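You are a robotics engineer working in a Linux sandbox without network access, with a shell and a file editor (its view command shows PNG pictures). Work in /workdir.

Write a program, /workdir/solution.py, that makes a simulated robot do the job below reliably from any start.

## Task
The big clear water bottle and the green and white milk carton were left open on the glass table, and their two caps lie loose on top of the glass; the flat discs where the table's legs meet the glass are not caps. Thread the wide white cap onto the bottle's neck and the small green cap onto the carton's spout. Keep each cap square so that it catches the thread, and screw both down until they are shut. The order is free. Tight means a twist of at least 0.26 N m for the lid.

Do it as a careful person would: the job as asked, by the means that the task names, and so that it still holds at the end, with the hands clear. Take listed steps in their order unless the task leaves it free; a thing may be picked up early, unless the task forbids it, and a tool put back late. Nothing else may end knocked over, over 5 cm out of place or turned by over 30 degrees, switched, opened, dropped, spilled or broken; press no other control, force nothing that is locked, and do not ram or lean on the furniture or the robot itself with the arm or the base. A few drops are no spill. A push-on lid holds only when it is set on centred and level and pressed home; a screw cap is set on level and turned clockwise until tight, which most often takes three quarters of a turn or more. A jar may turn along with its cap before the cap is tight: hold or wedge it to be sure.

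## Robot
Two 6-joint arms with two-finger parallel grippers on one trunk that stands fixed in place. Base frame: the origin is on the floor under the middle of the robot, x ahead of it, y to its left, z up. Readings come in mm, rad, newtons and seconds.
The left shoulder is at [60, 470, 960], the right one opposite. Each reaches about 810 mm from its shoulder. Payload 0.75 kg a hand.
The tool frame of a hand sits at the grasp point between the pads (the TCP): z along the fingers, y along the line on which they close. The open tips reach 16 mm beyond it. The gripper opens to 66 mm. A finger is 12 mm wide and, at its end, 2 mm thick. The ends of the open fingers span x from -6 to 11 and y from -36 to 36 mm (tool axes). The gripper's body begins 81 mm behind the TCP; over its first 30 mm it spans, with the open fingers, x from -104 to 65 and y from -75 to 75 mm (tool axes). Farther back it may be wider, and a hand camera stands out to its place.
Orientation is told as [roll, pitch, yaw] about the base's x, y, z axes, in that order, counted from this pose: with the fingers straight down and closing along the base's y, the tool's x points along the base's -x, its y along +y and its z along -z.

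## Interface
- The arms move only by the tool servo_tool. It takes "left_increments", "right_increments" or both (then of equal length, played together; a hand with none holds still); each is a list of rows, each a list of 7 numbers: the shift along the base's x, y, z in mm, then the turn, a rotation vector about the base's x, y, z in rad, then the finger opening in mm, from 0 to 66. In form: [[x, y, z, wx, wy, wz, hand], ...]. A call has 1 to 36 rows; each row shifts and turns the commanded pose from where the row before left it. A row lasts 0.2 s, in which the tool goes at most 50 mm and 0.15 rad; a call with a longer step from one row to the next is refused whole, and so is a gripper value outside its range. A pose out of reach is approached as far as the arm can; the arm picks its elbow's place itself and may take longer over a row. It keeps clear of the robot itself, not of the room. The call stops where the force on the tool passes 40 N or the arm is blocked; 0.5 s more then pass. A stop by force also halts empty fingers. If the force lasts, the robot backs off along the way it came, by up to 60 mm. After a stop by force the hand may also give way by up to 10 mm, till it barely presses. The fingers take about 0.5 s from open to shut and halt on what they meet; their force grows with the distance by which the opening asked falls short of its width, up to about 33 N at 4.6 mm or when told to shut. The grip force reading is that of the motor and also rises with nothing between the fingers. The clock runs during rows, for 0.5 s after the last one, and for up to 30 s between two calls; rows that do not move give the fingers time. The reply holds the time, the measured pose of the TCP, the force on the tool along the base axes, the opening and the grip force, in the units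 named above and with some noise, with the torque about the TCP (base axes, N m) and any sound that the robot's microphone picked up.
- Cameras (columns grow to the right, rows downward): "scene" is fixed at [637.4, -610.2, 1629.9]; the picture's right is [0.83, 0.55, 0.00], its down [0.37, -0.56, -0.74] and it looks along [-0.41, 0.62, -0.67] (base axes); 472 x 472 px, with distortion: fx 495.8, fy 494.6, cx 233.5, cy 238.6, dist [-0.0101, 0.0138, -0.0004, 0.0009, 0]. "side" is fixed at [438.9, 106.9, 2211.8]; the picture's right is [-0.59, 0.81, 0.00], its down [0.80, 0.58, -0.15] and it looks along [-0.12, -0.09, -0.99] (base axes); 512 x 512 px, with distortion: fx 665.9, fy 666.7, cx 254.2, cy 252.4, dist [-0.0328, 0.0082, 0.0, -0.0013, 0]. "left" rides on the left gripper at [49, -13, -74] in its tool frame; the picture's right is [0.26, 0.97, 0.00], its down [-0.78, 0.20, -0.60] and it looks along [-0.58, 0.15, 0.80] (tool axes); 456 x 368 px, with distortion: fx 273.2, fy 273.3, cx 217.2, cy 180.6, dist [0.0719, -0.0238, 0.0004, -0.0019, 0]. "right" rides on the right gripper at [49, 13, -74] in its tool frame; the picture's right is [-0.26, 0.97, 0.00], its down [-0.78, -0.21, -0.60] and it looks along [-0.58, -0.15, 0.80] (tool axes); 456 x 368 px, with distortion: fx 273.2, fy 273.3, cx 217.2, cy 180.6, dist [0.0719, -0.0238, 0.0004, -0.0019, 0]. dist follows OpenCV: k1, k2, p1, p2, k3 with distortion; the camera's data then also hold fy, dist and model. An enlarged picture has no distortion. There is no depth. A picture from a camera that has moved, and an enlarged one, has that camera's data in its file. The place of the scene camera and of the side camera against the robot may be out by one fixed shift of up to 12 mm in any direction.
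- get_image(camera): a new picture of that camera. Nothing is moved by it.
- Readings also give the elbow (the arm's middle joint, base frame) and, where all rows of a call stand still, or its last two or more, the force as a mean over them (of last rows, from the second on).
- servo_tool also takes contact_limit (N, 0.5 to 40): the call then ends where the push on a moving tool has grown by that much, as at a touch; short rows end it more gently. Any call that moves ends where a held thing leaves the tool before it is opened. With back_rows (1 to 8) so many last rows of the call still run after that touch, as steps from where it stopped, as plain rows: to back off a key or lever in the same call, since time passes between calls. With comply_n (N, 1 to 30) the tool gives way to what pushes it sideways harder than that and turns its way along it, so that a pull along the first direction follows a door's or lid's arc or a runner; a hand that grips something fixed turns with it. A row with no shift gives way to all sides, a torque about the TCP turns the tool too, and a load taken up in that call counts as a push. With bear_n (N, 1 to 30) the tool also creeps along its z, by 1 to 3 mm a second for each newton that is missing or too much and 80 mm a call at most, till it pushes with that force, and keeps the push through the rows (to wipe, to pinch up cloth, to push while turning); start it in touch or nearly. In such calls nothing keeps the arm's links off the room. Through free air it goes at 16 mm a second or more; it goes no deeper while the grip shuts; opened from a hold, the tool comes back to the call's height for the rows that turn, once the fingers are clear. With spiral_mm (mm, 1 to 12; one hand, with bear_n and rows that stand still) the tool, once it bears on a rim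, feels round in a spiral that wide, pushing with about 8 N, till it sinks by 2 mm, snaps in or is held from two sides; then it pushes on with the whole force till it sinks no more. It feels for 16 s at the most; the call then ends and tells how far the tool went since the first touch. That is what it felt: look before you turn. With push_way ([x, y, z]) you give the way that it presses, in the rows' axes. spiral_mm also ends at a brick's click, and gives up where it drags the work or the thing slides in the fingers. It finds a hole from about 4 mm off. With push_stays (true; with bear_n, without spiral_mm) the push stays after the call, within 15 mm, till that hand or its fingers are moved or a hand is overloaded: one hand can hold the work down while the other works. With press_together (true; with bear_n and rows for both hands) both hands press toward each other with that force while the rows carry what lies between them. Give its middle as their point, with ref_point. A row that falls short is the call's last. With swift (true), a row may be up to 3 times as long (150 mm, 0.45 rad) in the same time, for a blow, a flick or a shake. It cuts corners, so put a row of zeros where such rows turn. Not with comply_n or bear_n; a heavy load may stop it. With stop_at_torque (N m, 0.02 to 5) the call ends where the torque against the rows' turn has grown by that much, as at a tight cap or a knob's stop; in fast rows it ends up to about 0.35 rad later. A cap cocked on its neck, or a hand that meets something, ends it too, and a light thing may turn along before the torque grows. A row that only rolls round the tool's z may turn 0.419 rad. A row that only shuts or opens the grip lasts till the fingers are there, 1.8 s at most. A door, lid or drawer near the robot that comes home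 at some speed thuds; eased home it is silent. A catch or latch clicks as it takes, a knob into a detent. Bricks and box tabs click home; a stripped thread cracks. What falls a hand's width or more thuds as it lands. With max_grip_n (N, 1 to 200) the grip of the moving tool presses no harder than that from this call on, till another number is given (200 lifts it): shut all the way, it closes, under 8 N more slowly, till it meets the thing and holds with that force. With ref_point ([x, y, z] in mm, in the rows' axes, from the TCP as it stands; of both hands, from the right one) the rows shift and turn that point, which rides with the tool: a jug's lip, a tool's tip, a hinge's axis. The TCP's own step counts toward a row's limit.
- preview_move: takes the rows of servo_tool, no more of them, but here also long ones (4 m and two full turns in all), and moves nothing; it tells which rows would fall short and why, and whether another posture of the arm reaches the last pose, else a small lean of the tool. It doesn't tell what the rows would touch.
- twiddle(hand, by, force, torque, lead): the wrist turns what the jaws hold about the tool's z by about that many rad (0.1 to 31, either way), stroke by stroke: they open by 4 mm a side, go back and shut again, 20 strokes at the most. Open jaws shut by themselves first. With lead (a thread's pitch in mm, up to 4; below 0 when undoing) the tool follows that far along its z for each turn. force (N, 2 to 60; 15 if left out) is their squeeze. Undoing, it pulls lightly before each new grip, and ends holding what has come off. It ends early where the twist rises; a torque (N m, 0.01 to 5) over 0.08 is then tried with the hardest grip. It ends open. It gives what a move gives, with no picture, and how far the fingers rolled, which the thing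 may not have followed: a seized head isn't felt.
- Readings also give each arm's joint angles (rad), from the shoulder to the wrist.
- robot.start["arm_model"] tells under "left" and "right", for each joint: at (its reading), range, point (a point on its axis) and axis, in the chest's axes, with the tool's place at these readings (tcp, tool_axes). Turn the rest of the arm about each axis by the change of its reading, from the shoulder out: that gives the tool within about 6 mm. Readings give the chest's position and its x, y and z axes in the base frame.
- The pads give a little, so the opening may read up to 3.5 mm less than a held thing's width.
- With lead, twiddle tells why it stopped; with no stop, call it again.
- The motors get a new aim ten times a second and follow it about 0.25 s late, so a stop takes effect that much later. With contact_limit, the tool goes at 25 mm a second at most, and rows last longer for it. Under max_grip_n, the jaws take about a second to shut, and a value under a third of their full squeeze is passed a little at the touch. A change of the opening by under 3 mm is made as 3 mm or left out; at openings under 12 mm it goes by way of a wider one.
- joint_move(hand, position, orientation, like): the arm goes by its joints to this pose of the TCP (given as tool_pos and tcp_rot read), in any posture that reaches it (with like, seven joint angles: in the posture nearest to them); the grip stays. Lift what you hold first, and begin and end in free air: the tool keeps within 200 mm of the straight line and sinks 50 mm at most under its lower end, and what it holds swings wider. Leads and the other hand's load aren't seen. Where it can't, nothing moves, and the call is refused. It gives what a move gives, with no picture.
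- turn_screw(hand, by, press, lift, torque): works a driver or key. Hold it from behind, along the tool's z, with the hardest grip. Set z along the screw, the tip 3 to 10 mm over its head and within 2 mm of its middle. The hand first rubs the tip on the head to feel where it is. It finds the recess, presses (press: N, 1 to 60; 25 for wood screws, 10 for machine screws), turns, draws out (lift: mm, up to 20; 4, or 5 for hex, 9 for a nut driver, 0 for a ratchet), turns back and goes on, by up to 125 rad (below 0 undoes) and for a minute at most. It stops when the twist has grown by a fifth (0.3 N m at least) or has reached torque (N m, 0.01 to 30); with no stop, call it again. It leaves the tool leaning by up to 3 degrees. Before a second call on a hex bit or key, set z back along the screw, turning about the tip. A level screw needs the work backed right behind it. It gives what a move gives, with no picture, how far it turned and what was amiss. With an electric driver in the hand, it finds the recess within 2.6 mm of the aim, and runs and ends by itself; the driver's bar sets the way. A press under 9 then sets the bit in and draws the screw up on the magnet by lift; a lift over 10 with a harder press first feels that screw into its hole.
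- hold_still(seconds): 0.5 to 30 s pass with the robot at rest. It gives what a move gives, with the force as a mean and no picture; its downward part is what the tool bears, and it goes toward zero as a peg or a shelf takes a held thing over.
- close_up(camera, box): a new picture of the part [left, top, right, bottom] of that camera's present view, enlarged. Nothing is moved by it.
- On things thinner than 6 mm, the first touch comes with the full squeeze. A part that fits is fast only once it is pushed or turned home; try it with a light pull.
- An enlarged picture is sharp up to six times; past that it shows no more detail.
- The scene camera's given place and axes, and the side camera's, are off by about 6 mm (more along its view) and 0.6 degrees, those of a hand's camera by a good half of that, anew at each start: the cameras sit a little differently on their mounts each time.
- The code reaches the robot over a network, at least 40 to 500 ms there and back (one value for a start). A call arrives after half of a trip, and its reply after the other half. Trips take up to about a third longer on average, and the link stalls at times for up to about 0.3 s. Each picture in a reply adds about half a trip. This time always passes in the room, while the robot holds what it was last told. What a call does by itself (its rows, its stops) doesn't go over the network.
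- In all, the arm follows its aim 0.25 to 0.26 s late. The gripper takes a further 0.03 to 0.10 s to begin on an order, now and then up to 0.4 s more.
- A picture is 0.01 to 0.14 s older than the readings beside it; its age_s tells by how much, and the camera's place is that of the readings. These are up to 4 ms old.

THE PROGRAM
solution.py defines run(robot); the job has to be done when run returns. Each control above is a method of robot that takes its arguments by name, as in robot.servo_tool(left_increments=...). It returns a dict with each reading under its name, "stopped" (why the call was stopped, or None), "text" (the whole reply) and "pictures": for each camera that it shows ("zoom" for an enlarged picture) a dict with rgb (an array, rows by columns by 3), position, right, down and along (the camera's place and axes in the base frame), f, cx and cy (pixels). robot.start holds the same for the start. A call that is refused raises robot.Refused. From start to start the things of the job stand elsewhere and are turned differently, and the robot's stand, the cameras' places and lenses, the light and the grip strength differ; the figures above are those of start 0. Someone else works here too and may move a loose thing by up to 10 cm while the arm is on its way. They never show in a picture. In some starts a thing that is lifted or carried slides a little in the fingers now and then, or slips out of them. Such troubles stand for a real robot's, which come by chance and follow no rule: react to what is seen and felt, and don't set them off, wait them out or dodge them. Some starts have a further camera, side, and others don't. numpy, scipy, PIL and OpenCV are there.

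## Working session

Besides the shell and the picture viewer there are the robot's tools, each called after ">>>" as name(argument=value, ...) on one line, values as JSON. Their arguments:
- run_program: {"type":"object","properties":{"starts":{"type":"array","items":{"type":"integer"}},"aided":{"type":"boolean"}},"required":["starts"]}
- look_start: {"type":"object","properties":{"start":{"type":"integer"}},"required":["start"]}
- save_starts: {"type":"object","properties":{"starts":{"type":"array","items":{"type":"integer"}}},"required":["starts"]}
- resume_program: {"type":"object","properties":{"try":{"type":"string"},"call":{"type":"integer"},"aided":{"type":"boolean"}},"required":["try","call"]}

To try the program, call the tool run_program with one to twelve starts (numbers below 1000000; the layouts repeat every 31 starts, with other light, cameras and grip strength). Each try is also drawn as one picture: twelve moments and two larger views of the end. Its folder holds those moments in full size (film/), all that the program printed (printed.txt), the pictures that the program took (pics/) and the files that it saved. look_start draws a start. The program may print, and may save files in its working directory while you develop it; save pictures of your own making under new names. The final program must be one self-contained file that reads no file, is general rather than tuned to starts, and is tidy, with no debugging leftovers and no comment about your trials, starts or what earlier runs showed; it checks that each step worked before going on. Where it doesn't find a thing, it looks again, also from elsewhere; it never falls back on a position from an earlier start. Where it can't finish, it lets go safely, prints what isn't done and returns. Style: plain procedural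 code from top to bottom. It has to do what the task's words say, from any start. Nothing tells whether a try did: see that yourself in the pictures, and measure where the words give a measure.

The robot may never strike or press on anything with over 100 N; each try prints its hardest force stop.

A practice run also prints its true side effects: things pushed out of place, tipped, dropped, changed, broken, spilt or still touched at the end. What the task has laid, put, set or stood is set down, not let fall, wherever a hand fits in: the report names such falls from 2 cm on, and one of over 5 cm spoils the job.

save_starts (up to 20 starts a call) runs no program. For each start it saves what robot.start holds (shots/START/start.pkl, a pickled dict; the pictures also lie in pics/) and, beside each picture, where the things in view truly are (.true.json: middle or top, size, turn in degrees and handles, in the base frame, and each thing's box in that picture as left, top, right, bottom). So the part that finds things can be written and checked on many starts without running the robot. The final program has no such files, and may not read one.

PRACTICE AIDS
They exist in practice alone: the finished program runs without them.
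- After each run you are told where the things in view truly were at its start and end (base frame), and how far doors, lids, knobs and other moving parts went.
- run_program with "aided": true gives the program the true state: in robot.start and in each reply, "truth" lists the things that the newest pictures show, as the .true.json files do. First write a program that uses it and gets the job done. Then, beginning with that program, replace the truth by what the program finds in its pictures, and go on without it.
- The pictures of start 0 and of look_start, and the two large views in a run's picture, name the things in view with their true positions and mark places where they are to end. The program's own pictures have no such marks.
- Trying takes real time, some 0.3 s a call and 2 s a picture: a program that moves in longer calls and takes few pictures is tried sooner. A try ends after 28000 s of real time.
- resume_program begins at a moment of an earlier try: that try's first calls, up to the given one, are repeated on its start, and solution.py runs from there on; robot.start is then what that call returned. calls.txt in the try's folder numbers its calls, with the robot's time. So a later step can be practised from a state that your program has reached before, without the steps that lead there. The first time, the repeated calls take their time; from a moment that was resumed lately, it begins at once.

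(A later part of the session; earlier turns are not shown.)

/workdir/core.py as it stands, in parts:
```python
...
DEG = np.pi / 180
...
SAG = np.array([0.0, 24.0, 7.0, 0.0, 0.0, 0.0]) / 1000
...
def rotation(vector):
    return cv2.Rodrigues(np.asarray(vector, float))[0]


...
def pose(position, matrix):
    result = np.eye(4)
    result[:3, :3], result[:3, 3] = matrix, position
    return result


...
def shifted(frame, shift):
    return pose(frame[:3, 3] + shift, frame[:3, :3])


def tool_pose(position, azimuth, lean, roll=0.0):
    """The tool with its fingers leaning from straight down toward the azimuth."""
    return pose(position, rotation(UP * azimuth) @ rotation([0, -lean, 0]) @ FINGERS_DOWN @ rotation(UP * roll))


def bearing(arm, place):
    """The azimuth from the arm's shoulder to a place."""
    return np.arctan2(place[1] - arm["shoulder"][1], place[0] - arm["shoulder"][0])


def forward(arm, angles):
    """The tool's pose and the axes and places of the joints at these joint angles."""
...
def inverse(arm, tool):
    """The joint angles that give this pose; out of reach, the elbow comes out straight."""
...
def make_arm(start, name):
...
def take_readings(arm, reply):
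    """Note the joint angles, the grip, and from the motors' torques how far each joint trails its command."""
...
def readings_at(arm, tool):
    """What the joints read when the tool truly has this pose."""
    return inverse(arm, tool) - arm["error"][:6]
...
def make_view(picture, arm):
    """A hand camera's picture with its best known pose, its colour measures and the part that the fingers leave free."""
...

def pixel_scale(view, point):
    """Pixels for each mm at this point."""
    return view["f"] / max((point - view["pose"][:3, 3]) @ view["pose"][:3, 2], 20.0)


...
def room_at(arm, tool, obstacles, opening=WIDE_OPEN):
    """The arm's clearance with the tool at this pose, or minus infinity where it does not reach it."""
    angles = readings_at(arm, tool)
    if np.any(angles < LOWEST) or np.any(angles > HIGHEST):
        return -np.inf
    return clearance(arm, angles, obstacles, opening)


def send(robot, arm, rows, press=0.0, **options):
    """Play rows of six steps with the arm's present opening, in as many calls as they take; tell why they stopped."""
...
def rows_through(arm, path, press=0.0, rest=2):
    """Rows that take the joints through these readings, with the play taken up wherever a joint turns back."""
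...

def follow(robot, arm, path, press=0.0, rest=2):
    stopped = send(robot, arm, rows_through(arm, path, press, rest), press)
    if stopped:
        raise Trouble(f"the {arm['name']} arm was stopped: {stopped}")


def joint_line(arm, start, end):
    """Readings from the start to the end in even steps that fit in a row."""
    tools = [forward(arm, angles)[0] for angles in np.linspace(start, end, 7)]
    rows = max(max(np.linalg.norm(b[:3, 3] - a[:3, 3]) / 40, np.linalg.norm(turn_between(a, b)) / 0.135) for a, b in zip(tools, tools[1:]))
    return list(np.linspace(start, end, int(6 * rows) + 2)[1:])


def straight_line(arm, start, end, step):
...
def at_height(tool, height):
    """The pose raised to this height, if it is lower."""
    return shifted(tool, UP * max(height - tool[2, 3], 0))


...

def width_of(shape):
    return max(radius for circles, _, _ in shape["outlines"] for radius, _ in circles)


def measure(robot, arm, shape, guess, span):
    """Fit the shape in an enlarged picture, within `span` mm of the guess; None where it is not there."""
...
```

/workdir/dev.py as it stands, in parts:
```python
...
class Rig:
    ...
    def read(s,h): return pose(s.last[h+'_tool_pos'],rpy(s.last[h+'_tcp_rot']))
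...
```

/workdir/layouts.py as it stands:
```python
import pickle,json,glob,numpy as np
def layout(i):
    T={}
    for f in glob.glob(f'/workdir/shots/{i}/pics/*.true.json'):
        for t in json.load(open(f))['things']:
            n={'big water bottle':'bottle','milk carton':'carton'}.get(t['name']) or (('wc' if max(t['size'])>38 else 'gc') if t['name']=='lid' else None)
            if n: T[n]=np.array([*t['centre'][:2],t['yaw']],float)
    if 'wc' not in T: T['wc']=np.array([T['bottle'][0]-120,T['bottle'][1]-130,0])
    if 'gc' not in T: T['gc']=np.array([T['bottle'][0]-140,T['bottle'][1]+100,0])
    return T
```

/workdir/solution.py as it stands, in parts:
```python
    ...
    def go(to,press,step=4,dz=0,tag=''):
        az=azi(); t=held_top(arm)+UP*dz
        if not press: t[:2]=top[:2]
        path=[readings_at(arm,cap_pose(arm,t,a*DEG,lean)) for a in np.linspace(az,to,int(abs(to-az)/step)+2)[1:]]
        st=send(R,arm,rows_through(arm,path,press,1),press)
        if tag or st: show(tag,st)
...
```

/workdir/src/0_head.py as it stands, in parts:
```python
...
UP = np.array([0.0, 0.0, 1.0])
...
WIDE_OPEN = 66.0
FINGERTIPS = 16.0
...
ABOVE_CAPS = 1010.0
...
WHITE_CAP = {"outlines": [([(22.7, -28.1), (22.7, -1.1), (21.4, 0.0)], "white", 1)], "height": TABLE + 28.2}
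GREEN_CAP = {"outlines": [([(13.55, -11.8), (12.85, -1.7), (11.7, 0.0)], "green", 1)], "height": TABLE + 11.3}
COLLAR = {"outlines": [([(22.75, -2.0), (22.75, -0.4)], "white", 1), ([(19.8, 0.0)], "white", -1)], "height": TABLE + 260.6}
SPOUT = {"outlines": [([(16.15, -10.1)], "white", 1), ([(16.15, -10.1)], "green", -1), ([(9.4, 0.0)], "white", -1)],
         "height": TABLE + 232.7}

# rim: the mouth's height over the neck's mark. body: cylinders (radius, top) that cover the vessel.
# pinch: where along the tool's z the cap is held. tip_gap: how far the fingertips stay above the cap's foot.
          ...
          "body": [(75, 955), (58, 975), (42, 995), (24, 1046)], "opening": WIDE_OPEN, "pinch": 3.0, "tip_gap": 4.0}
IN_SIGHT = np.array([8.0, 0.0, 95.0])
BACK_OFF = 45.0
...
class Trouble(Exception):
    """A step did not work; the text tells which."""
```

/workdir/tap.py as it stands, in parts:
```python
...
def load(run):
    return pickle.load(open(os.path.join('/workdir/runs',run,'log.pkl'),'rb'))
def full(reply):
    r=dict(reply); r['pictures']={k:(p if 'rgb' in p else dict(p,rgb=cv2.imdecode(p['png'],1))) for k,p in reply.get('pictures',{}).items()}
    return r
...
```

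```bash
cd /workdir; cat > comp3.py <<'E'
from tap import *
from core import *
import sys
from scipy.optimize import least_squares
run,h=sys.argv[1],sys.argv[2]
log=load(run); arm=make_arm(log[0][2],h); D=[]; S=np.zeros(3); Rr=np.eye(3); T0=forward(arm,arm['angles'])[0]
for n,(m,k,r) in enumerate(log):
    if m!='servo_tool': continue
    take_readings(arm,r)
    if h+'_increments' not in k: continue
    for row in k[h+'_increments']: S=S+row[:3]; Rr=rotation(row[3:6])@Rr
    T,axes,places=forward(arm,arm['angles'])
    tau=np.r_[np.cross(axes[:3],places[4]-places[:3])@arm['force']/1000,axes[3:]@arm['moment']]
    D.append((n,S,Rr,arm['angles'].copy(),tau,arm['force'].copy(),arm['moment'].copy(),arm['lag'].copy(),arm['width']))
def lags(x,D): return np.array([(inverse(arm,pose(T0[:3,3]+x[:3]+S,Rr@rotation(x[3:6]/1000)@T0[:3,:3]))-q+np.pi)%(2*np.pi)-np.pi for n,S,Rr,q,*_ in D])*1000
free=[d for d in D if d[0]<=int(sys.argv[3])]
res=lambda x:(lags(x,free)-np.array([d[7]-SAG for d in free])*1000).ravel()
x=least_squares(res,np.zeros(6),loss='soft_l1',f_scale=3).x; print(x,res(x).reshape(-1,6).std(0),res(x).reshape(-1,6).mean(0))
np.set_printoptions(precision=1)
for d,l in zip(D,lags(x,D)):
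    if d[0] in eval(sys.argv[4]): print(d[0],'q',(d[3]/DEG).round(0),'lag',(l+SAG*1000).round(0),'est',(d[7]*1000).round(0),'tau',d[4].round(2).tolist())
E
python comp3.py 031_start0 right 63 "[*range(1,64,4),*range(107,130),196,197]"
```

```text
[ -0.66   0.07   3.78   0.87 -10.12   3.05] [2.56 5.66 7.84 4.33 5.43 6.28] [-0.22  0.81 -0.59  0.21  0.66 -0.07]
1 q [ -0.  -9.  79.   0. 109.  -0.] lag [  4.   7. -10.   1.   5.  -1.] est [ 1. -8. -2.  1. -0.  1.] tau [-0.14, 1.97, 0.87, -0.05, 0.1, -0.01]
17 q [  52.   39.   34.    2.   87. -130.] lag [  3.  35. -31.  -0.  11.   6.] est [ 4. 17. -3.  1.  1.  2.] tau [-1.09, -1.69, 1.24, -0.1, -0.16, -0.04]
29 q [51. 39. 34.  2. 81. -1.] lag [-6. 15. -2.  2. -2. -6.] est [-3. 12. -1.  1. -1. -2.] tau [0.66, -0.96, 0.47, -0.08, 0.24, 0.03]
37 q [  36.   45.   96.   49.   52. -128.] lag [  2.  20. -10.  -0.  -1.   6.] est [ 3. 19. -5.  2. -2.  6.] tau [-0.64, -2.1, 1.92, -0.15, 0.36, -0.11]
41 q [  37.   46.   95.   50.   50. -128.] lag [  5.  19.  -5. -12.   4.  14.] est [ 2. 18. -1. -1. -1. -1.] tau [-0.57, -1.84, 0.66, 0.07, 0.27, 0.01]
45 q [  37.   46.   95.   49.   51. -128.] lag [-0. 16.  2.  5. -1. -3.] est [-1. 18. -4.  2.  2.  3.] tau [0.21, -1.92, 1.59, -0.13, -0.34, -0.06]
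49 q [ 39.  37.  40.  30.  80. -52.] lag [  2.  28. -23.   1.   9.   3.] est [-1. 16. -6. -2.  2. -0.] tau [0.26, -1.56, 2.14, 0.14, -0.34, 0.01]
53 q [ 43.  46.  32.  29.  78. -49.] lag [ 3. 16. -5. -3. -7.  3.] est [ 2. 24. -2. -2. -1.  1.] tau [-0.57, -2.82, 0.93, 0.13, 0.16, -0.01]
57 q [ 43.  44.  36.  29.  76. -50.] lag [ -4. -17.  -0.   4.  -3.  -6.] est [ -4. -10.  -6.   2.   2.  -3.] tau [0.95, 2.32, 2.16, -0.13, -0.34, 0.05]
61 q [ 43.  44.  36.  28.  75. -50.] lag [ -3. -15.  -2.   6.  -4.  -7.] est [ -3. -12.  -7.   0.   2.  -1.] tau [0.73, 2.59, 2.39, -0.01, -0.36, 0.02]
107 q [ 45.  39.  50.  23.  61. -39.] lag [  1.   4.  -2. -19.  10.  17.] est [-0. 10. 11. -2. -2.  2.] tau [0.04, -0.71, -3.21, 0.12, 0.34, -0.04]
108 q [ 45.  40.  48.  23.  63. -39.] lag [ -4.   5. -20.   8.   2.   6.] est [-3. 14. -9.  1.  3.  6.] tau [0.65, -1.23, 3.04, -0.08, -0.56, -0.12]
109 q [ 43.  43.  44.  29.  68. -52.] lag [ -6.  22. -35.  13.  17.   2.] est [-1. 23. -6.  5.  2.  3.] tau [0.23, -2.65, 2.02, -0.32, -0.33, -0.05]
110 q [ 43.  43.  44.  29.  69. -53.] lag [ -6.  30. -16.   2.  12.  10.] est [-4. 37.  2.  8.  1.  5.] tau [1.08, -4.69, -0.38, -0.53, -0.24, -0.09]
111 q [ 43.  43.  44.  29.  68. -52.] lag [  1.  87.   8. -36.  24.  21.] est [  2. 105.  28.   5.   1.  13.] tau [-0.39, -14.9, -8.54, -0.32, -0.11, -0.25]
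112 q [ 43.  43.  43.  28.  69. -51.] lag [ -2.  66.   1. -29.  16.   7.] est [-2. 76. 12. -2.  3.  3.] tau [0.6, -10.62, -3.54, 0.12, -0.68, -0.05]
113 q [53. 36. 55. -4. 54.  9.] lag [ -2.  39.   2. -12.  15.  -0.] est [ 1. 42.  2. -9.  3. -8.] tau [-0.36, -5.46, -0.45, 0.58, -0.65, 0.15]
114 q [ 47.  37.  54.  16.  55. -25.] lag [ 2. 79. 15. -1. 15. -3.] est [ 1. 98. 22.  9. -0.  4.] tau [-0.19, -13.83, -6.63, -0.57, 0.01, -0.09]
115 q [ 44.  40.  49.  25.  62. -43.] lag [-2. 69.  3. -9. 18.  1.] est [ 0. 79. 12.  4.  3.  4.] tau [-0.05, -11.12, -3.66, -0.29, -0.55, -0.09]
116 q [ 45.  40.  49.  24.  63. -43.] lag [  2.  11. -52.   7.  24.  11.] est [  2. -10. -13.  -2.   3.   1.] tau [-0.59, 2.34, 4.22, 0.11, -0.56, -0.03]
117 q [ 46.  39.  51.  20.  58. -32.] lag [  3. -13. -10.  -4.   7.  32.] est [  2. -19.   5.   5.  -2.  13.] tau [-0.56, 3.59, -1.5, -0.3, 0.35, -0.27]
118 q [ 47.  38.  52.  19.  57. -30.] lag [  2.  45.   0. -10.  10.  14.] est [ 2. 56.  8. -0. -1.  8.] tau [-0.59, -7.56, -2.33, 0.02, 0.16, -0.16]
119 q [ 47.  39.  51.  19.  58. -30.] lag [ -4.  80.  16. -18.  18.  -1.] est [-4. 96. 15.  1.  4.  0.] tau [0.96, -13.66, -4.58, -0.06, -0.79, -0.01]
120 q [ 47.  39.  51.  19.  58. -31.] lag [ -3.  69.  21. -15.  12.   1.] est [  1. 101.  31.   6.  -3.   8.] tau [-0.25, -14.34, -9.5, -0.37, 0.6, -0.15]
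121 q [ 58.  40.  48. -18.  62.  34.] lag [ -8.  60.  -4.  -9.  25. -15.] est [ -4.  60.   9. -16.   4. -11.] tau [0.89, -8.17, -2.61, 1.02, -0.86, 0.22]
122 q [52. 37. 54.  0. 53.  1.] lag [-0. 43. 17. 17. 16. -5.] est [-2. 53. 22. 10. -2.  4.] tau [0.6, -7.14, -6.83, -0.64, 0.51, -0.08]
123 q [ 48.  38.  53.  14.  55. -23.] lag [-2. 78.  3.  2. 29. 21.] est [-1. 84. 13. 14.  2. 19.] tau [0.21, -11.78, -3.86, -0.88, -0.4, -0.38]
124 q [ 47.  37.  52.  15.  58. -25.] lag [ -1. -37. -14.   8.  -6.   4.] est [ -2. -44. -17.   3.   2.  10.] tau [0.57, 7.42, 5.69, -0.19, -0.48, -0.19]
125 q [50. 36. 55.  7. 52. -9.] lag [  2. -14.   5.  -5.   1.  27.] est [  2. -15.   6.   4.  -3.  12.] tau [-0.52, 3.03, -1.77, -0.27, 0.56, -0.24]
126 q [51. 36. 55.  5. 52. -7.] lag [-1. 37.  4.  2. 10. 10.] est [-1. 40. 10.  2. -2.  8.] tau [0.13, -5.15, -3.02, -0.16, 0.49, -0.16]
127 q [51. 36. 55.  6. 53. -8.] lag [-6. 86. 16.  3. 27.  4.] est [-3. 91. 18.  7.  3.  9.] tau [0.77, -12.82, -5.56, -0.46, -0.6, -0.17]
128 q [51. 37. 54.  6. 53. -8.] lag [-5. 77. 13.  0. 23.  6.] est [-5. 84. 20.  8.  1. 11.] tau [1.3, -11.82, -5.98, -0.5, -0.19, -0.23]
129 q [ 61.  45.  40. -25.  71.  50.] lag [-5. 76.  8.  9. 24. -2.] est [-3. 89. 14. -7.  5. -1.] tau [0.72, -12.49, -4.31, 0.43, -1.11, 0.03]
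196 q [50. 37. 55.  6. 53. -7.] lag [ -7.  70.  -0.   7.  24. -21.] est [-2. 74. 11.  1.  3. -5.] tau [0.46, -10.26, -3.2, -0.09, -0.71, 0.09]
197 q [ 60.  44.  42. -25.  70.  50.] lag [-5. 81. -3. 12. 31.  1.] est [-1. 86. 15. -7.  6.  5.] tau [0.3, -12.1, -4.39, 0.43, -1.17, -0.1]
```

```bash
cd /workdir; python - <<'E'
from tap import *
from core import *
from layouts import layout
L=load('031_start0'); arm=make_arm(L[0][2],'right'); arm['error'][:]=pickle.load(open('err26.pkl','rb'))
ims=[]
for n in (30,51,21):
    r=full(L[n][2]); v=make_view(r['pictures']['right'],arm); im=cv2.resize(np.clip(v['rgb'].astype(float)*1.7,0,255).astype(np.uint8),None,fx=1.4,fy=1.4,interpolation=cv2.INTER_CUBIC); ims.append(im)
cv2.imwrite('v/a.png',np.hstack(ims)[...,::-1])
for i in range(31):
    T=layout(i); b=T['bottle']; c=T['carton']
    print(i,{k:v.astype(int).tolist() for k,v in sorted(T.items())},'bL %.0f bR %.0f cL %.0f'%(np.hypot(b[0]-60,b[1]-470),np.hypot(b[0]-60,b[1]+470),np.hypot(c[0]-60,c[1]-470)))
print(arm['links'])
E
```

```text
0 {'bottle': [430, 0, -90], 'carton': [476, 197, 40], 'gc': [290, 100, -90], 'wc': [310, -130, 0]} bL 598 bR 598 cL 498
1 {'bottle': [430, -50, -90], 'carton': [480, 134, 97], 'gc': [290, 50, -90], 'wc': [310, -180, -90]} bL 638 bR 560 cL 538
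2 {'bottle': [430, 50, -90], 'carton': [383, 202, 17], 'gc': [290, 150, -90], 'wc': [310, -80, 0]} bL 560 bR 638 cL 420
3 {'bottle': [430, 0, -90], 'carton': [467, 146, -35], 'gc': [290, 100, -90], 'wc': [310, -130, -90]} bL 598 bR 598 cL 520
4 {'bottle': [430, 50, -90], 'carton': [477, 213, -48], 'gc': [290, 150, -90], 'wc': [310, -80, -90]} bL 560 bR 638 cL 490
5 {'bottle': [480, 0, -90], 'carton': [331, 195, 5], 'gc': [340, 100, -90], 'wc': [360, -130, 0]} bL 630 bR 630 cL 386
6 {'bottle': [462, 80, -178], 'carton': [436, 249, 18], 'gc': [290, 100, -90], 'wc': [342, -50, 0]} bL 560 bR 681 cL 436
7 {'bottle': [430, -50, -90], 'carton': [432, 155, -180], 'gc': [290, 50, -90], 'wc': [310, -180, -90]} bL 638 bR 560 cL 487
8 {'bottle': [430, -50, -90], 'carton': [317, 179, 152], 'gc': [290, 50, -90], 'wc': [310, -180, -90]} bL 638 bR 560 cL 388
9 {'bottle': [430, 0, -90], 'carton': [343, 236, 23], 'gc': [290, 100, -90], 'wc': [310, -130, -90]} bL 598 bR 598 cL 367
10 {'bottle': [430, 0, -90], 'carton': [316, 261, 23], 'gc': [290, 100, -90], 'wc': [310, -130, 0]} bL 598 bR 598 cL 330
11 {'bottle': [430, 0, -90], 'carton': [382, 186, 58], 'gc': [290, 100, -90], 'wc': [310, -130, -90]} bL 598 bR 598 cL 429
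12 {'bottle': [430, 50, -90], 'carton': [525, 255, 171], 'gc': [290, 150, -90], 'wc': [310, -80, 0]} bL 560 bR 638 cL 512
13 {'bottle': [430, -50, -90], 'carton': [442, 211, 167], 'gc': [290, 50, -90], 'wc': [310, -180, -90]} bL 638 bR 560 cL 462
14 {'bottle': [430, 0, -90], 'carton': [303, 242, -179], 'gc': [290, 100, -90], 'wc': [310, -130, 0]} bL 598 bR 598 cL 333
15 {'bottle': [430, 0, -90], 'carton': [510, 250, -143], 'gc': [290, 100, -90], 'wc': [310, -130, -90]} bL 598 bR 598 cL 501
16 {'bottle': [430, 0, -90], 'carton': [330, 234, 130], 'gc': [290, 100, -90], 'wc': [310, -130, -90]} bL 598 bR 598 cL 359
17 {'bottle': [430, 0, -90], 'carton': [474, 165, -163], 'gc': [290, 100, -90], 'wc': [310, -130, -90]} bL 598 bR 598 cL 514
18 {'bottle': [448, 51, 85], 'carton': [387, 217, -148], 'gc': [290, 50, -90], 'wc': [328, -79, 0]} bL 571 bR 650 cL 413
19 {'bottle': [430, 50, -90], 'carton': [382, 208, 76], 'gc': [290, 150, -90], 'wc': [310, -80, 0]} bL 560 bR 638 cL 415
20 {'bottle': [430, 50, -90], 'carton': [494, 248, -39], 'gc': [290, 150, -90], 'wc': [310, -80, 0]} bL 560 bR 638 cL 487
21 {'bottle': [430, 0, -90], 'carton': [407, 207, 43], 'gc': [290, 100, -90], 'wc': [310, -130, 0]} bL 598 bR 598 cL 435
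22 {'bottle': [430, 0, -90], 'carton': [358, 242, -118], 'gc': [290, 100, -90], 'wc': [310, -130, -90]} bL 598 bR 598 cL 375
23 {'bottle': [430, 0, -90], 'carton': [437, 160, -141], 'gc': [290, 100, -90], 'wc': [310, -130, -90]} bL 598 bR 598 cL 488
24 {'bottle': [430, 0, -90], 'carton': [329, 243, -156], 'gc': [290, 100, -90], 'wc': [310, -130, 0]} bL 598 bR 598 cL 352
25 {'bottle': [430, 0, -90], 'carton': [322, 238, 45], 'gc': [290, 100, -90], 'wc': [310, -130, 0]} bL 598 bR 598 cL 350
26 {'bottle': [430, 0, -90], 'carton': [372, 165, 76], 'gc': [290, 100, -90], 'wc': [310, -130, -90]} bL 598 bR 598 cL 436
27 {'bottle': [430, 0, -90], 'carton': [444, 128, 10], 'gc': [290, 100, -90], 'wc': [310, -130, -90]} bL 598 bR 598 cL 514
28 {'bottle': [430, 0, -90], 'carton': [418, 193, 111], 'gc': [290, 100, -90], 'wc': [310, -130, -90]} bL 598 bR 598 cL 453
29 {'bottle': [491, 150, 160], 'carton': [332, 225, 150], 'gc': [290, 150, -90], 'wc': [371, 20, 0]} bL 537 bR 755 cL 366
30 {'bottle': [430, -50, -90], 'carton': [409, 188, -47], 'gc': [290, 50, -90], 'wc': [310, -180, -90]} bL 638 bR 560 cL 449
[0, np.float64(305.894916597187), np.float64(300.00554994866343), 0, np.float64(199.70425633921778), 0]
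```

View /workdir/v/a.png

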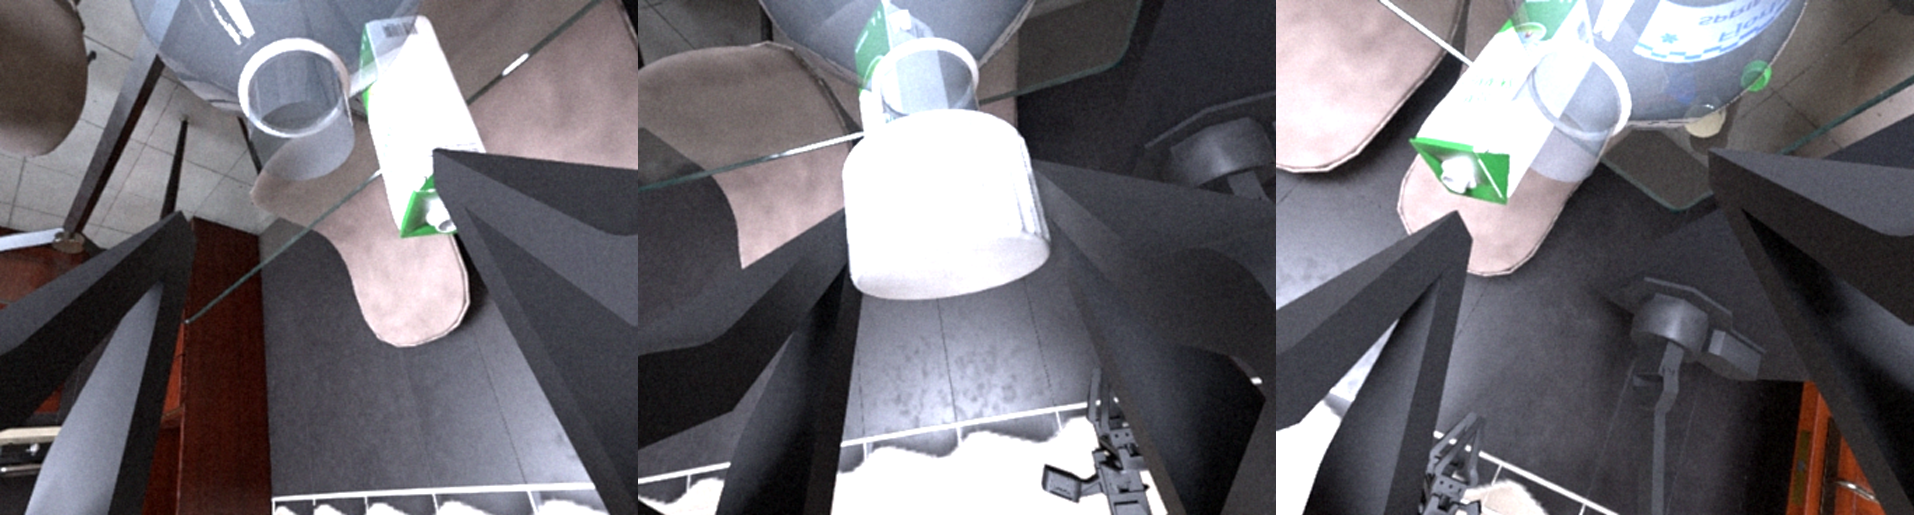

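```bash
cd /workdir; cp solution.py old/e_white2.py; python - <<'E'
p='src/0_head.py'; s=open(p).read()
a=s.index('# rim: the mouth'); b=s.index('IN_SIGHT')
s=s[:a]+'''# body: cylinders (radius, top) that cover the vessel. rim: the mouth's height over the neck's mark.
# sink: how far the cap drops over the mouth before it is turned. pinch: where along the tool's z the cap is held.
# tip_gap: how far the fingertips stay above the cap's foot; rise: how much higher they take it on the neck.
CARTON = {"name": "the green cap on the carton", "cap": GREEN_CAP, "neck": SPOUT, "cap_height": 11.8, "cap_width": 27.0,
          "body": [(49, 978), (16, 992)], "rim": 0.0, "sink": 5.5, "opening": 45.0, "pinch": 11.0, "tip_gap": 1.5, "rise": 2.5}
BOTTLE = {"name": "the white cap on the bottle", "cap": WHITE_CAP, "neck": COLLAR, "cap_height": 28.5, "cap_width": 46.0,
          "body": [(75, 955), (58, 975), (42, 995), (24, 1046)], "rim": 28.0, "sink": 23.0, "opening": WIDE_OPEN,
          "pinch": 3.0, "tip_gap": 4.0, "rise": 0.0}

# Offsets at which a cap is tried on the mouth.
FEELERS = [(0, 0)] + [(1.5 * np.cos(way), 1.5 * np.sin(way)) for way in np.array([0, 180, 60, 240, 120, 300]) * DEG]
THREAD, FREE_RUN, CAUGHT = 270 * DEG, 225 * DEG, 70 * DEG
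LIGHT_PRESS, HARD_PRESSES = 5.0, (20.0, 23.0, 25.0, 25.0)
TIGHT_READING = 0.41
EASY_ELBOW = 0.78
TABLE_FRONT = 270.0
'''+s[b:]
open(p,'w').write(s)

p='src/4_motion.py'; s=open(p).read()
a=s.index('def follow'); b=s.index('def joint_line')
s=s[:a]+'''def follow(robot, arm, path, press=0.0, rest=2):
    """Take the joints through these readings. Their friction alone can trip the force stop, so it may do so twice."""
    for _ in range(3):
        stopped = send(robot, arm, rows_through(arm, path, press, rest), press)
        if not stopped:
            return
        if arm["held"] and arm["width"] < width_of(arm["held"]["shape"]):
            raise Trouble("the cap slipped out of the fingers")
        path = path[np.argmin(np.linalg.norm(np.array(path) - arm["angles"], axis=1)):]
    raise Trouble(f"the {arm['name']} arm was stopped: {stopped}")


'''+s[b:]
open(p,'w').write(s)

p='src/5_looking.py'; s=open(p).read()
s=s.replace('''def width_of(shape):
    return max(radius for circles, _, _ in shape["outlines"] for radius, _ in circles)


''','')
open(p,'w').write(s.replace('width_of','radius_of'))
p='src/2_vision.py'; s=open(p).read()
s=s.replace('def pixel_scale','''def radius_of(shape):
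    return max(radius for circles, _, _ in shape["outlines"] for radius, _ in circles)


def pixel_scale''')
open(p,'w').write(s.rstrip('\n')+'\n')
p='src/4_motion.py'; s=open(p).read(); open(p,'w').write(s.replace('width_of','radius_of'))
E
cat > src/6_plan.py <<'E'


# ---------------------------------------------------------------- planning

def bodies(*jobs):
    """Upright cylinders (x, y, radius, top) that cover the vessels of these jobs."""
    return [(*job["place"][:2], radius, top) for job in jobs for radius, top in job["body"]]


def seated_top(job, neck):
    """Where the cap's top is when the cap has dropped over this neck."""
    return neck + UP * (job["rim"] - job["sink"] + job["cap_height"])


def grip_pose(job, top, azimuth, lean):
    """The tool's pose that pinches a level cap with its top here, as low as the fingertips may go."""
    hang = (FINGERTIPS - job["pinch"]) * np.cos(lean) + 6 * abs(np.sin(lean))
    tool = tool_pose(top - UP * (job["cap_height"] - job["tip_gap"] - hang), azimuth, lean)
    return shifted(tool, -job["pinch"] * tool[:3, 2])


def backed_off(tool, distance=BACK_OFF):
    return shifted(tool, -distance * tool[:3, 2])


def pick_room(arm, job, top, azimuth, lean, obstacles):
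    """The least clearance on the way down to a cap on the table."""
    grip = grip_pose(job, top, azimuth, lean)
    hover = backed_off(grip)
    way = [grip] + [at_height(hover, height) for height in np.linspace(hover[2, 3], ABOVE_CAPS, 6)]
    return min(room_at(arm, tool, obstacles, job["opening"]) for tool in way)


def stroke_range(arm, job, tops, lean, obstacles):
    """The widest range of azimuths, first and last, through which the hand can turn a cap at these places clockwise."""
    azimuths = bearing(arm, tops[0]) + np.arange(180, -181, -5) * DEG
    free = [all(room_at(arm, grip_pose(job, top, azimuth, lean), obstacles, job["opening"]) > 8 for top in tops) for azimuth in azimuths]
    changes = np.flatnonzero(np.diff(np.r_[0, free, 0])).reshape(-1, 2)
    if not len(changes):
        return 0.0, 0.0
    first, last = changes[np.argmax(changes[:, 1] - changes[:, 0])]
    return azimuths[first], azimuths[last - 1]


def seating_range(arm, job, lean, obstacles):
    """The stroke range for a cap that comes from above the mouth down onto the neck."""
    top = seated_top(job, job["place"])
    return stroke_range(arm, job, [top, top + UP * (job["sink"] + 12)], lean, obstacles)


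def plan_pick(arm, job, top, other):
    """The best way to take the cap so that it can be set on the neck: its merit, azimuth and lean."""
    best = (-np.inf, 0.0, 0.0)
    for lean in np.array([0, -10, 15, -20, 20, 25, 30, 35, 40, 45, 50]) * DEG:
        first, last = seating_range(arm, job, lean, bodies(other))
        if first - last < 55 * DEG:
            continue
        azimuths = np.arange(0, 360, 10) * DEG
        rooms = np.array([pick_room(arm, job, top, azimuth, lean, bodies(job, other)) for azimuth in azimuths])
        rooms = np.where(np.isfinite(np.roll(rooms, 1) + np.roll(rooms, -1)), rooms, rooms - 10)
        merit = min(rooms.max(), 18) - abs(lean) / DEG / 5 - 5 * (lean != 0) - 8 * (first - last < 80 * DEG)
        best = max(best, (merit, azimuths[rooms.argmax()], lean))
    return best


def plan_spot(arm, job, top, other):
    """The shortest clear shift of the vessel after which the upright hand reaches its cap with a well bent elbow."""
    radius = job["body"][0][0]
    things = [(other["place"], other["body"][0][0])] + [(cap, other["cap_width"] / 2) for cap in other["cap_places"][:1]]
    best = (-np.inf, np.zeros(3))
    for distance in range(0, 170, 5):
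        for way in np.arange(0, 360, 10) * DEG:
            shift = distance * np.array([np.cos(way), np.sin(way), 0.0])
            elbow = readings_at(arm, grip_pose(job, top + shift, 0.0, 0.0))[2]
            gaps = [np.linalg.norm((np.linspace(top, top + shift, 6) - place)[:, :2], axis=1) - radius - size for place, size in things]
            if all(gap.min() >= min(gap[0] - 1, 20) for gap in gaps) and top[0] + shift[0] - radius >= min(TABLE_FRONT, top[0] - radius):
                best = max(best, (min(elbow, EASY_ELBOW) - distance / 2000 - 0.12 * (distance > 0), shift), key=lambda choice: choice[0])
    return best[1]
E
git -C /workdir status >/dev/null 2>&1; mv src/6_job.py old/6_job_v1.py; ./build.sh
cat > plan1.py <<'E'
from core import *
from layouts import *
import time
np.set_printoptions(precision=2,suppress=True,linewidth=170)
st=pickle.load(open('shots/0/start.pkl','rb')); arms={h:make_arm(st,h) for h in('left','right')}
for i in range(31):
    T=layout(i)
    c=dict(CARTON,place=np.r_[T['carton'][:2],SPOUT['height']],cap_places=[np.r_[T['gc'][:2],GREEN_CAP['height']]])
    b=dict(BOTTLE,place=np.r_[T['bottle'][:2],COLLAR['height']],cap_places=[np.r_[T['wc'][:2],WHITE_CAP['height']]])
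    out=f'{i:2d}'
    for job,other in((c,b),(b,c)):
        plans={h:plan_pick(arms[h],job,job['cap_places'][0],other) for h in arms}; h=max(plans,key=lambda h:plans[h][0]); arm=arms[h]; m,az,lean=plans[h]
        f,l=seating_range(arm,job,lean,bodies(other)); top=seated_top(job,job['place']); t=time.time(); sh=plan_spot(arm,job,top,other); t=time.time()-t
        f2,l2=stroke_range(arm,job,[top+sh],0,bodies(other)); f3,l3=stroke_range(arm,job,[top+UP*8,top+sh+UP*8],lean,bodies(other))
        out+=f" | {h[0]} m{m:3.0f} lean{lean/DEG:4.0f} rng{(f-l)/DEG:4.0f} shift{sh[:2].round().astype(int)} el{readings_at(arm,grip_pose(job,top+sh,0,0))[2]:.2f} up{(f2-l2)/DEG:4.0f} carry{(f3-l3)/DEG:4.0f}"
        job['cap_places']=[]
    print(out,'%.1fs'%t)
E
python plan1.py
```

```text
 0 | l m 18 lean   0 rng 330 shift[0 0] el0.86 up 330 carry 330 | r m  5 lean  40 rng  90 shift[-71 -84] el0.78 up 330 carry 100 0.2s
 1 | l m 10 lean  15 rng 150 shift[-19  23] el0.78 up 330 carry 160 | r m  8 lean  25 rng  90 shift[-57 -48] el0.80 up 330 carry 110 0.2s
 2 | l m  4 lean -20 rng 180 shift[0 0] el1.31 up 330 carry 195 | l m  6 lean  25 rng  90 shift[-85   0] el0.61 up 330 carry 110 0.1s
 3 | l m 18 lean   0 rng 330 shift[0 0] el0.68 up 330 carry 330 | r m  5 lean  40 rng  90 shift[-71 -84] el0.78 up 330 carry 100 0.1s
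 4 | l m 18 lean   0 rng 330 shift[0 0] el0.92 up 330 carry 330 | l m  6 lean  25 rng  90 shift[-57  48] el0.80 up 330 carry 110 0.1s
 5 | l m  5 lean  35 rng 320 shift[0 0] el1.46 up 330 carry 320 | r m -1 lean  50 rng  90 shift[-111  -93] el0.79 up 330 carry 100 0.1s
 6 | l m 18 lean   0 rng 330 shift[0 0] el1.23 up 330 carry 330 | l m  8 lean  25 rng  90 shift[-80  29] el0.81 up 330 carry 110 0.1s
 7 | l m 18 lean   0 rng 330 shift[0 0] el0.93 up 330 carry 330 | r m  8 lean  25 rng  90 shift[-57 -48] el0.80 up 330 carry 110 0.1s
 8 | l m 18 lean   0 rng 330 shift[0 0] el1.45 up 330 carry 330 | r m  8 lean  25 rng  90 shift[-57 -48] el0.80 up 330 carry 110 0.1s
 9 | l m 18 lean   0 rng 330 shift[0 0] el1.54 up 330 carry 330 | r m  5 lean  40 rng  90 shift[-71 -84] el0.78 up 330 carry 100 0.1s
10 | l m 18 lean   0 rng 330 shift[0 0] el1.68 up 330 carry 330 | r m  5 lean  40 rng  90 shift[-71 -84] el0.78 up 330 carry 100 0.1s
11 | l m 15 lean   0 rng 330 shift[0 0] el1.26 up 330 carry 330 | r m  5 lean  40 rng  90 shift[-71 -84] el0.78 up 330 carry 100 0.1s
12 | l m 18 lean   0 rng 330 shift[0 0] el0.75 up 330 carry 330 | l m  6 lean  25 rng  90 shift[-37  65] el0.79 up 330 carry 110 0.1s
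13 | l m 18 lean   0 rng 330 shift[0 0] el1.09 up 330 carry 330 | r m  8 lean  25 rng  90 shift[-57 -48] el0.80 up 330 carry 110 0.1s
14 | l m 18 lean   0 rng 330 shift[0 0] el1.67 up 330 carry 330 | r m  5 lean  40 rng  90 shift[-71 -84] el0.78 up 330 carry 100 0.1s
15 | l m 18 lean   0 rng 330 shift[0 0] el0.84 up 330 carry 330 | r m  5 lean  40 rng  90 shift[-71 -84] el0.78 up 330 carry 100 0.1s
16 | l m 18 lean   0 rng 330 shift[0 0] el1.57 up 330 carry 330 | r m  5 lean  40 rng  90 shift[-71 -84] el0.78 up 330 carry 100 0.1s
17 | l m 18 lean   0 rng 330 shift[0 0] el0.74 up 330 carry 330 | r m  5 lean  40 rng  90 shift[-71 -84] el0.78 up 330 carry 100 0.1s
18 | l m 18 lean   0 rng 330 shift[0 0] el1.34 up 330 carry 330 | l m  7 lean  30 rng  90 shift[-98  17] el0.72 up 330 carry 110 0.1s
19 | l m  4 lean -20 rng 190 shift[0 0] el1.33 up 330 carry 340 | l m  6 lean  25 rng  90 shift[-84  15] el0.71 up 330 carry 110 0.1s
20 | l m 18 lean   0 rng 330 shift[0 0] el0.93 up 330 carry 330 | l m  6 lean  25 rng  90 shift[-37  65] el0.79 up 330 carry 110 0.1s
21 | l m 18 lean   0 rng 330 shift[0 0] el1.23 up 330 carry 330 | r m  5 lean  40 rng  90 shift[-71 -84] el0.78 up 330 carry 100 0.1s
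22 | l m 18 lean   0 rng 330 shift[0 0] el1.50 up 330 carry 330 | r m  5 lean  40 rng  90 shift[-71 -84] el0.78 up 330 carry 100 0.1s
23 | l m 18 lean   0 rng 330 shift[0 0] el0.93 up 330 carry 330 | r m  5 lean  40 rng  90 shift[-71 -84] el0.78 up 330 carry 100 0.1s
24 | l m 18 lean   0 rng 330 shift[0 0] el1.60 up 330 carry 330 | r m  5 lean  40 rng  90 shift[-71 -84] el0.78 up 330 carry 100 0.1s
25 | l m 18 lean   0 rng 330 shift[0 0] el1.60 up 330 carry 330 | r m  5 lean  40 rng  90 shift[-71 -84] el0.78 up 330 carry 100 0.1s
26 | l m  4 lean -20 rng 185 shift[0 0] el1.23 up 330 carry 330 | r m  5 lean  40 rng  90 shift[-71 -84] el0.78 up 330 carry 100 0.1s
27 | l m 18 lean   0 rng 330 shift[0 0] el0.74 up 330 carry 330 | r m  5 lean  40 rng  90 shift[-71 -84] el0.78 up 330 carry 100 0.1s
28 | l m 18 lean   0 rng 330 shift[0 0] el1.14 up 330 carry 330 | r m  5 lean  40 rng  90 shift[-71 -84] el0.78 up 330 carry 100 0.1s
29 | l m -8 lean -20 rng 340 shift[0 0] el1.54 up 330 carry 340 | l m  9 lean  20 rng 100 shift[-13  74] el0.80 up 330 carry 130 0.1s
30 | l m 18 lean   0 rng 330 shift[0 0] el1.16 up 330 carry 330 | r m  8 lean  25 rng  90 shift[-57 -48] el0.80 up 330 carry 110 0.1s
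```

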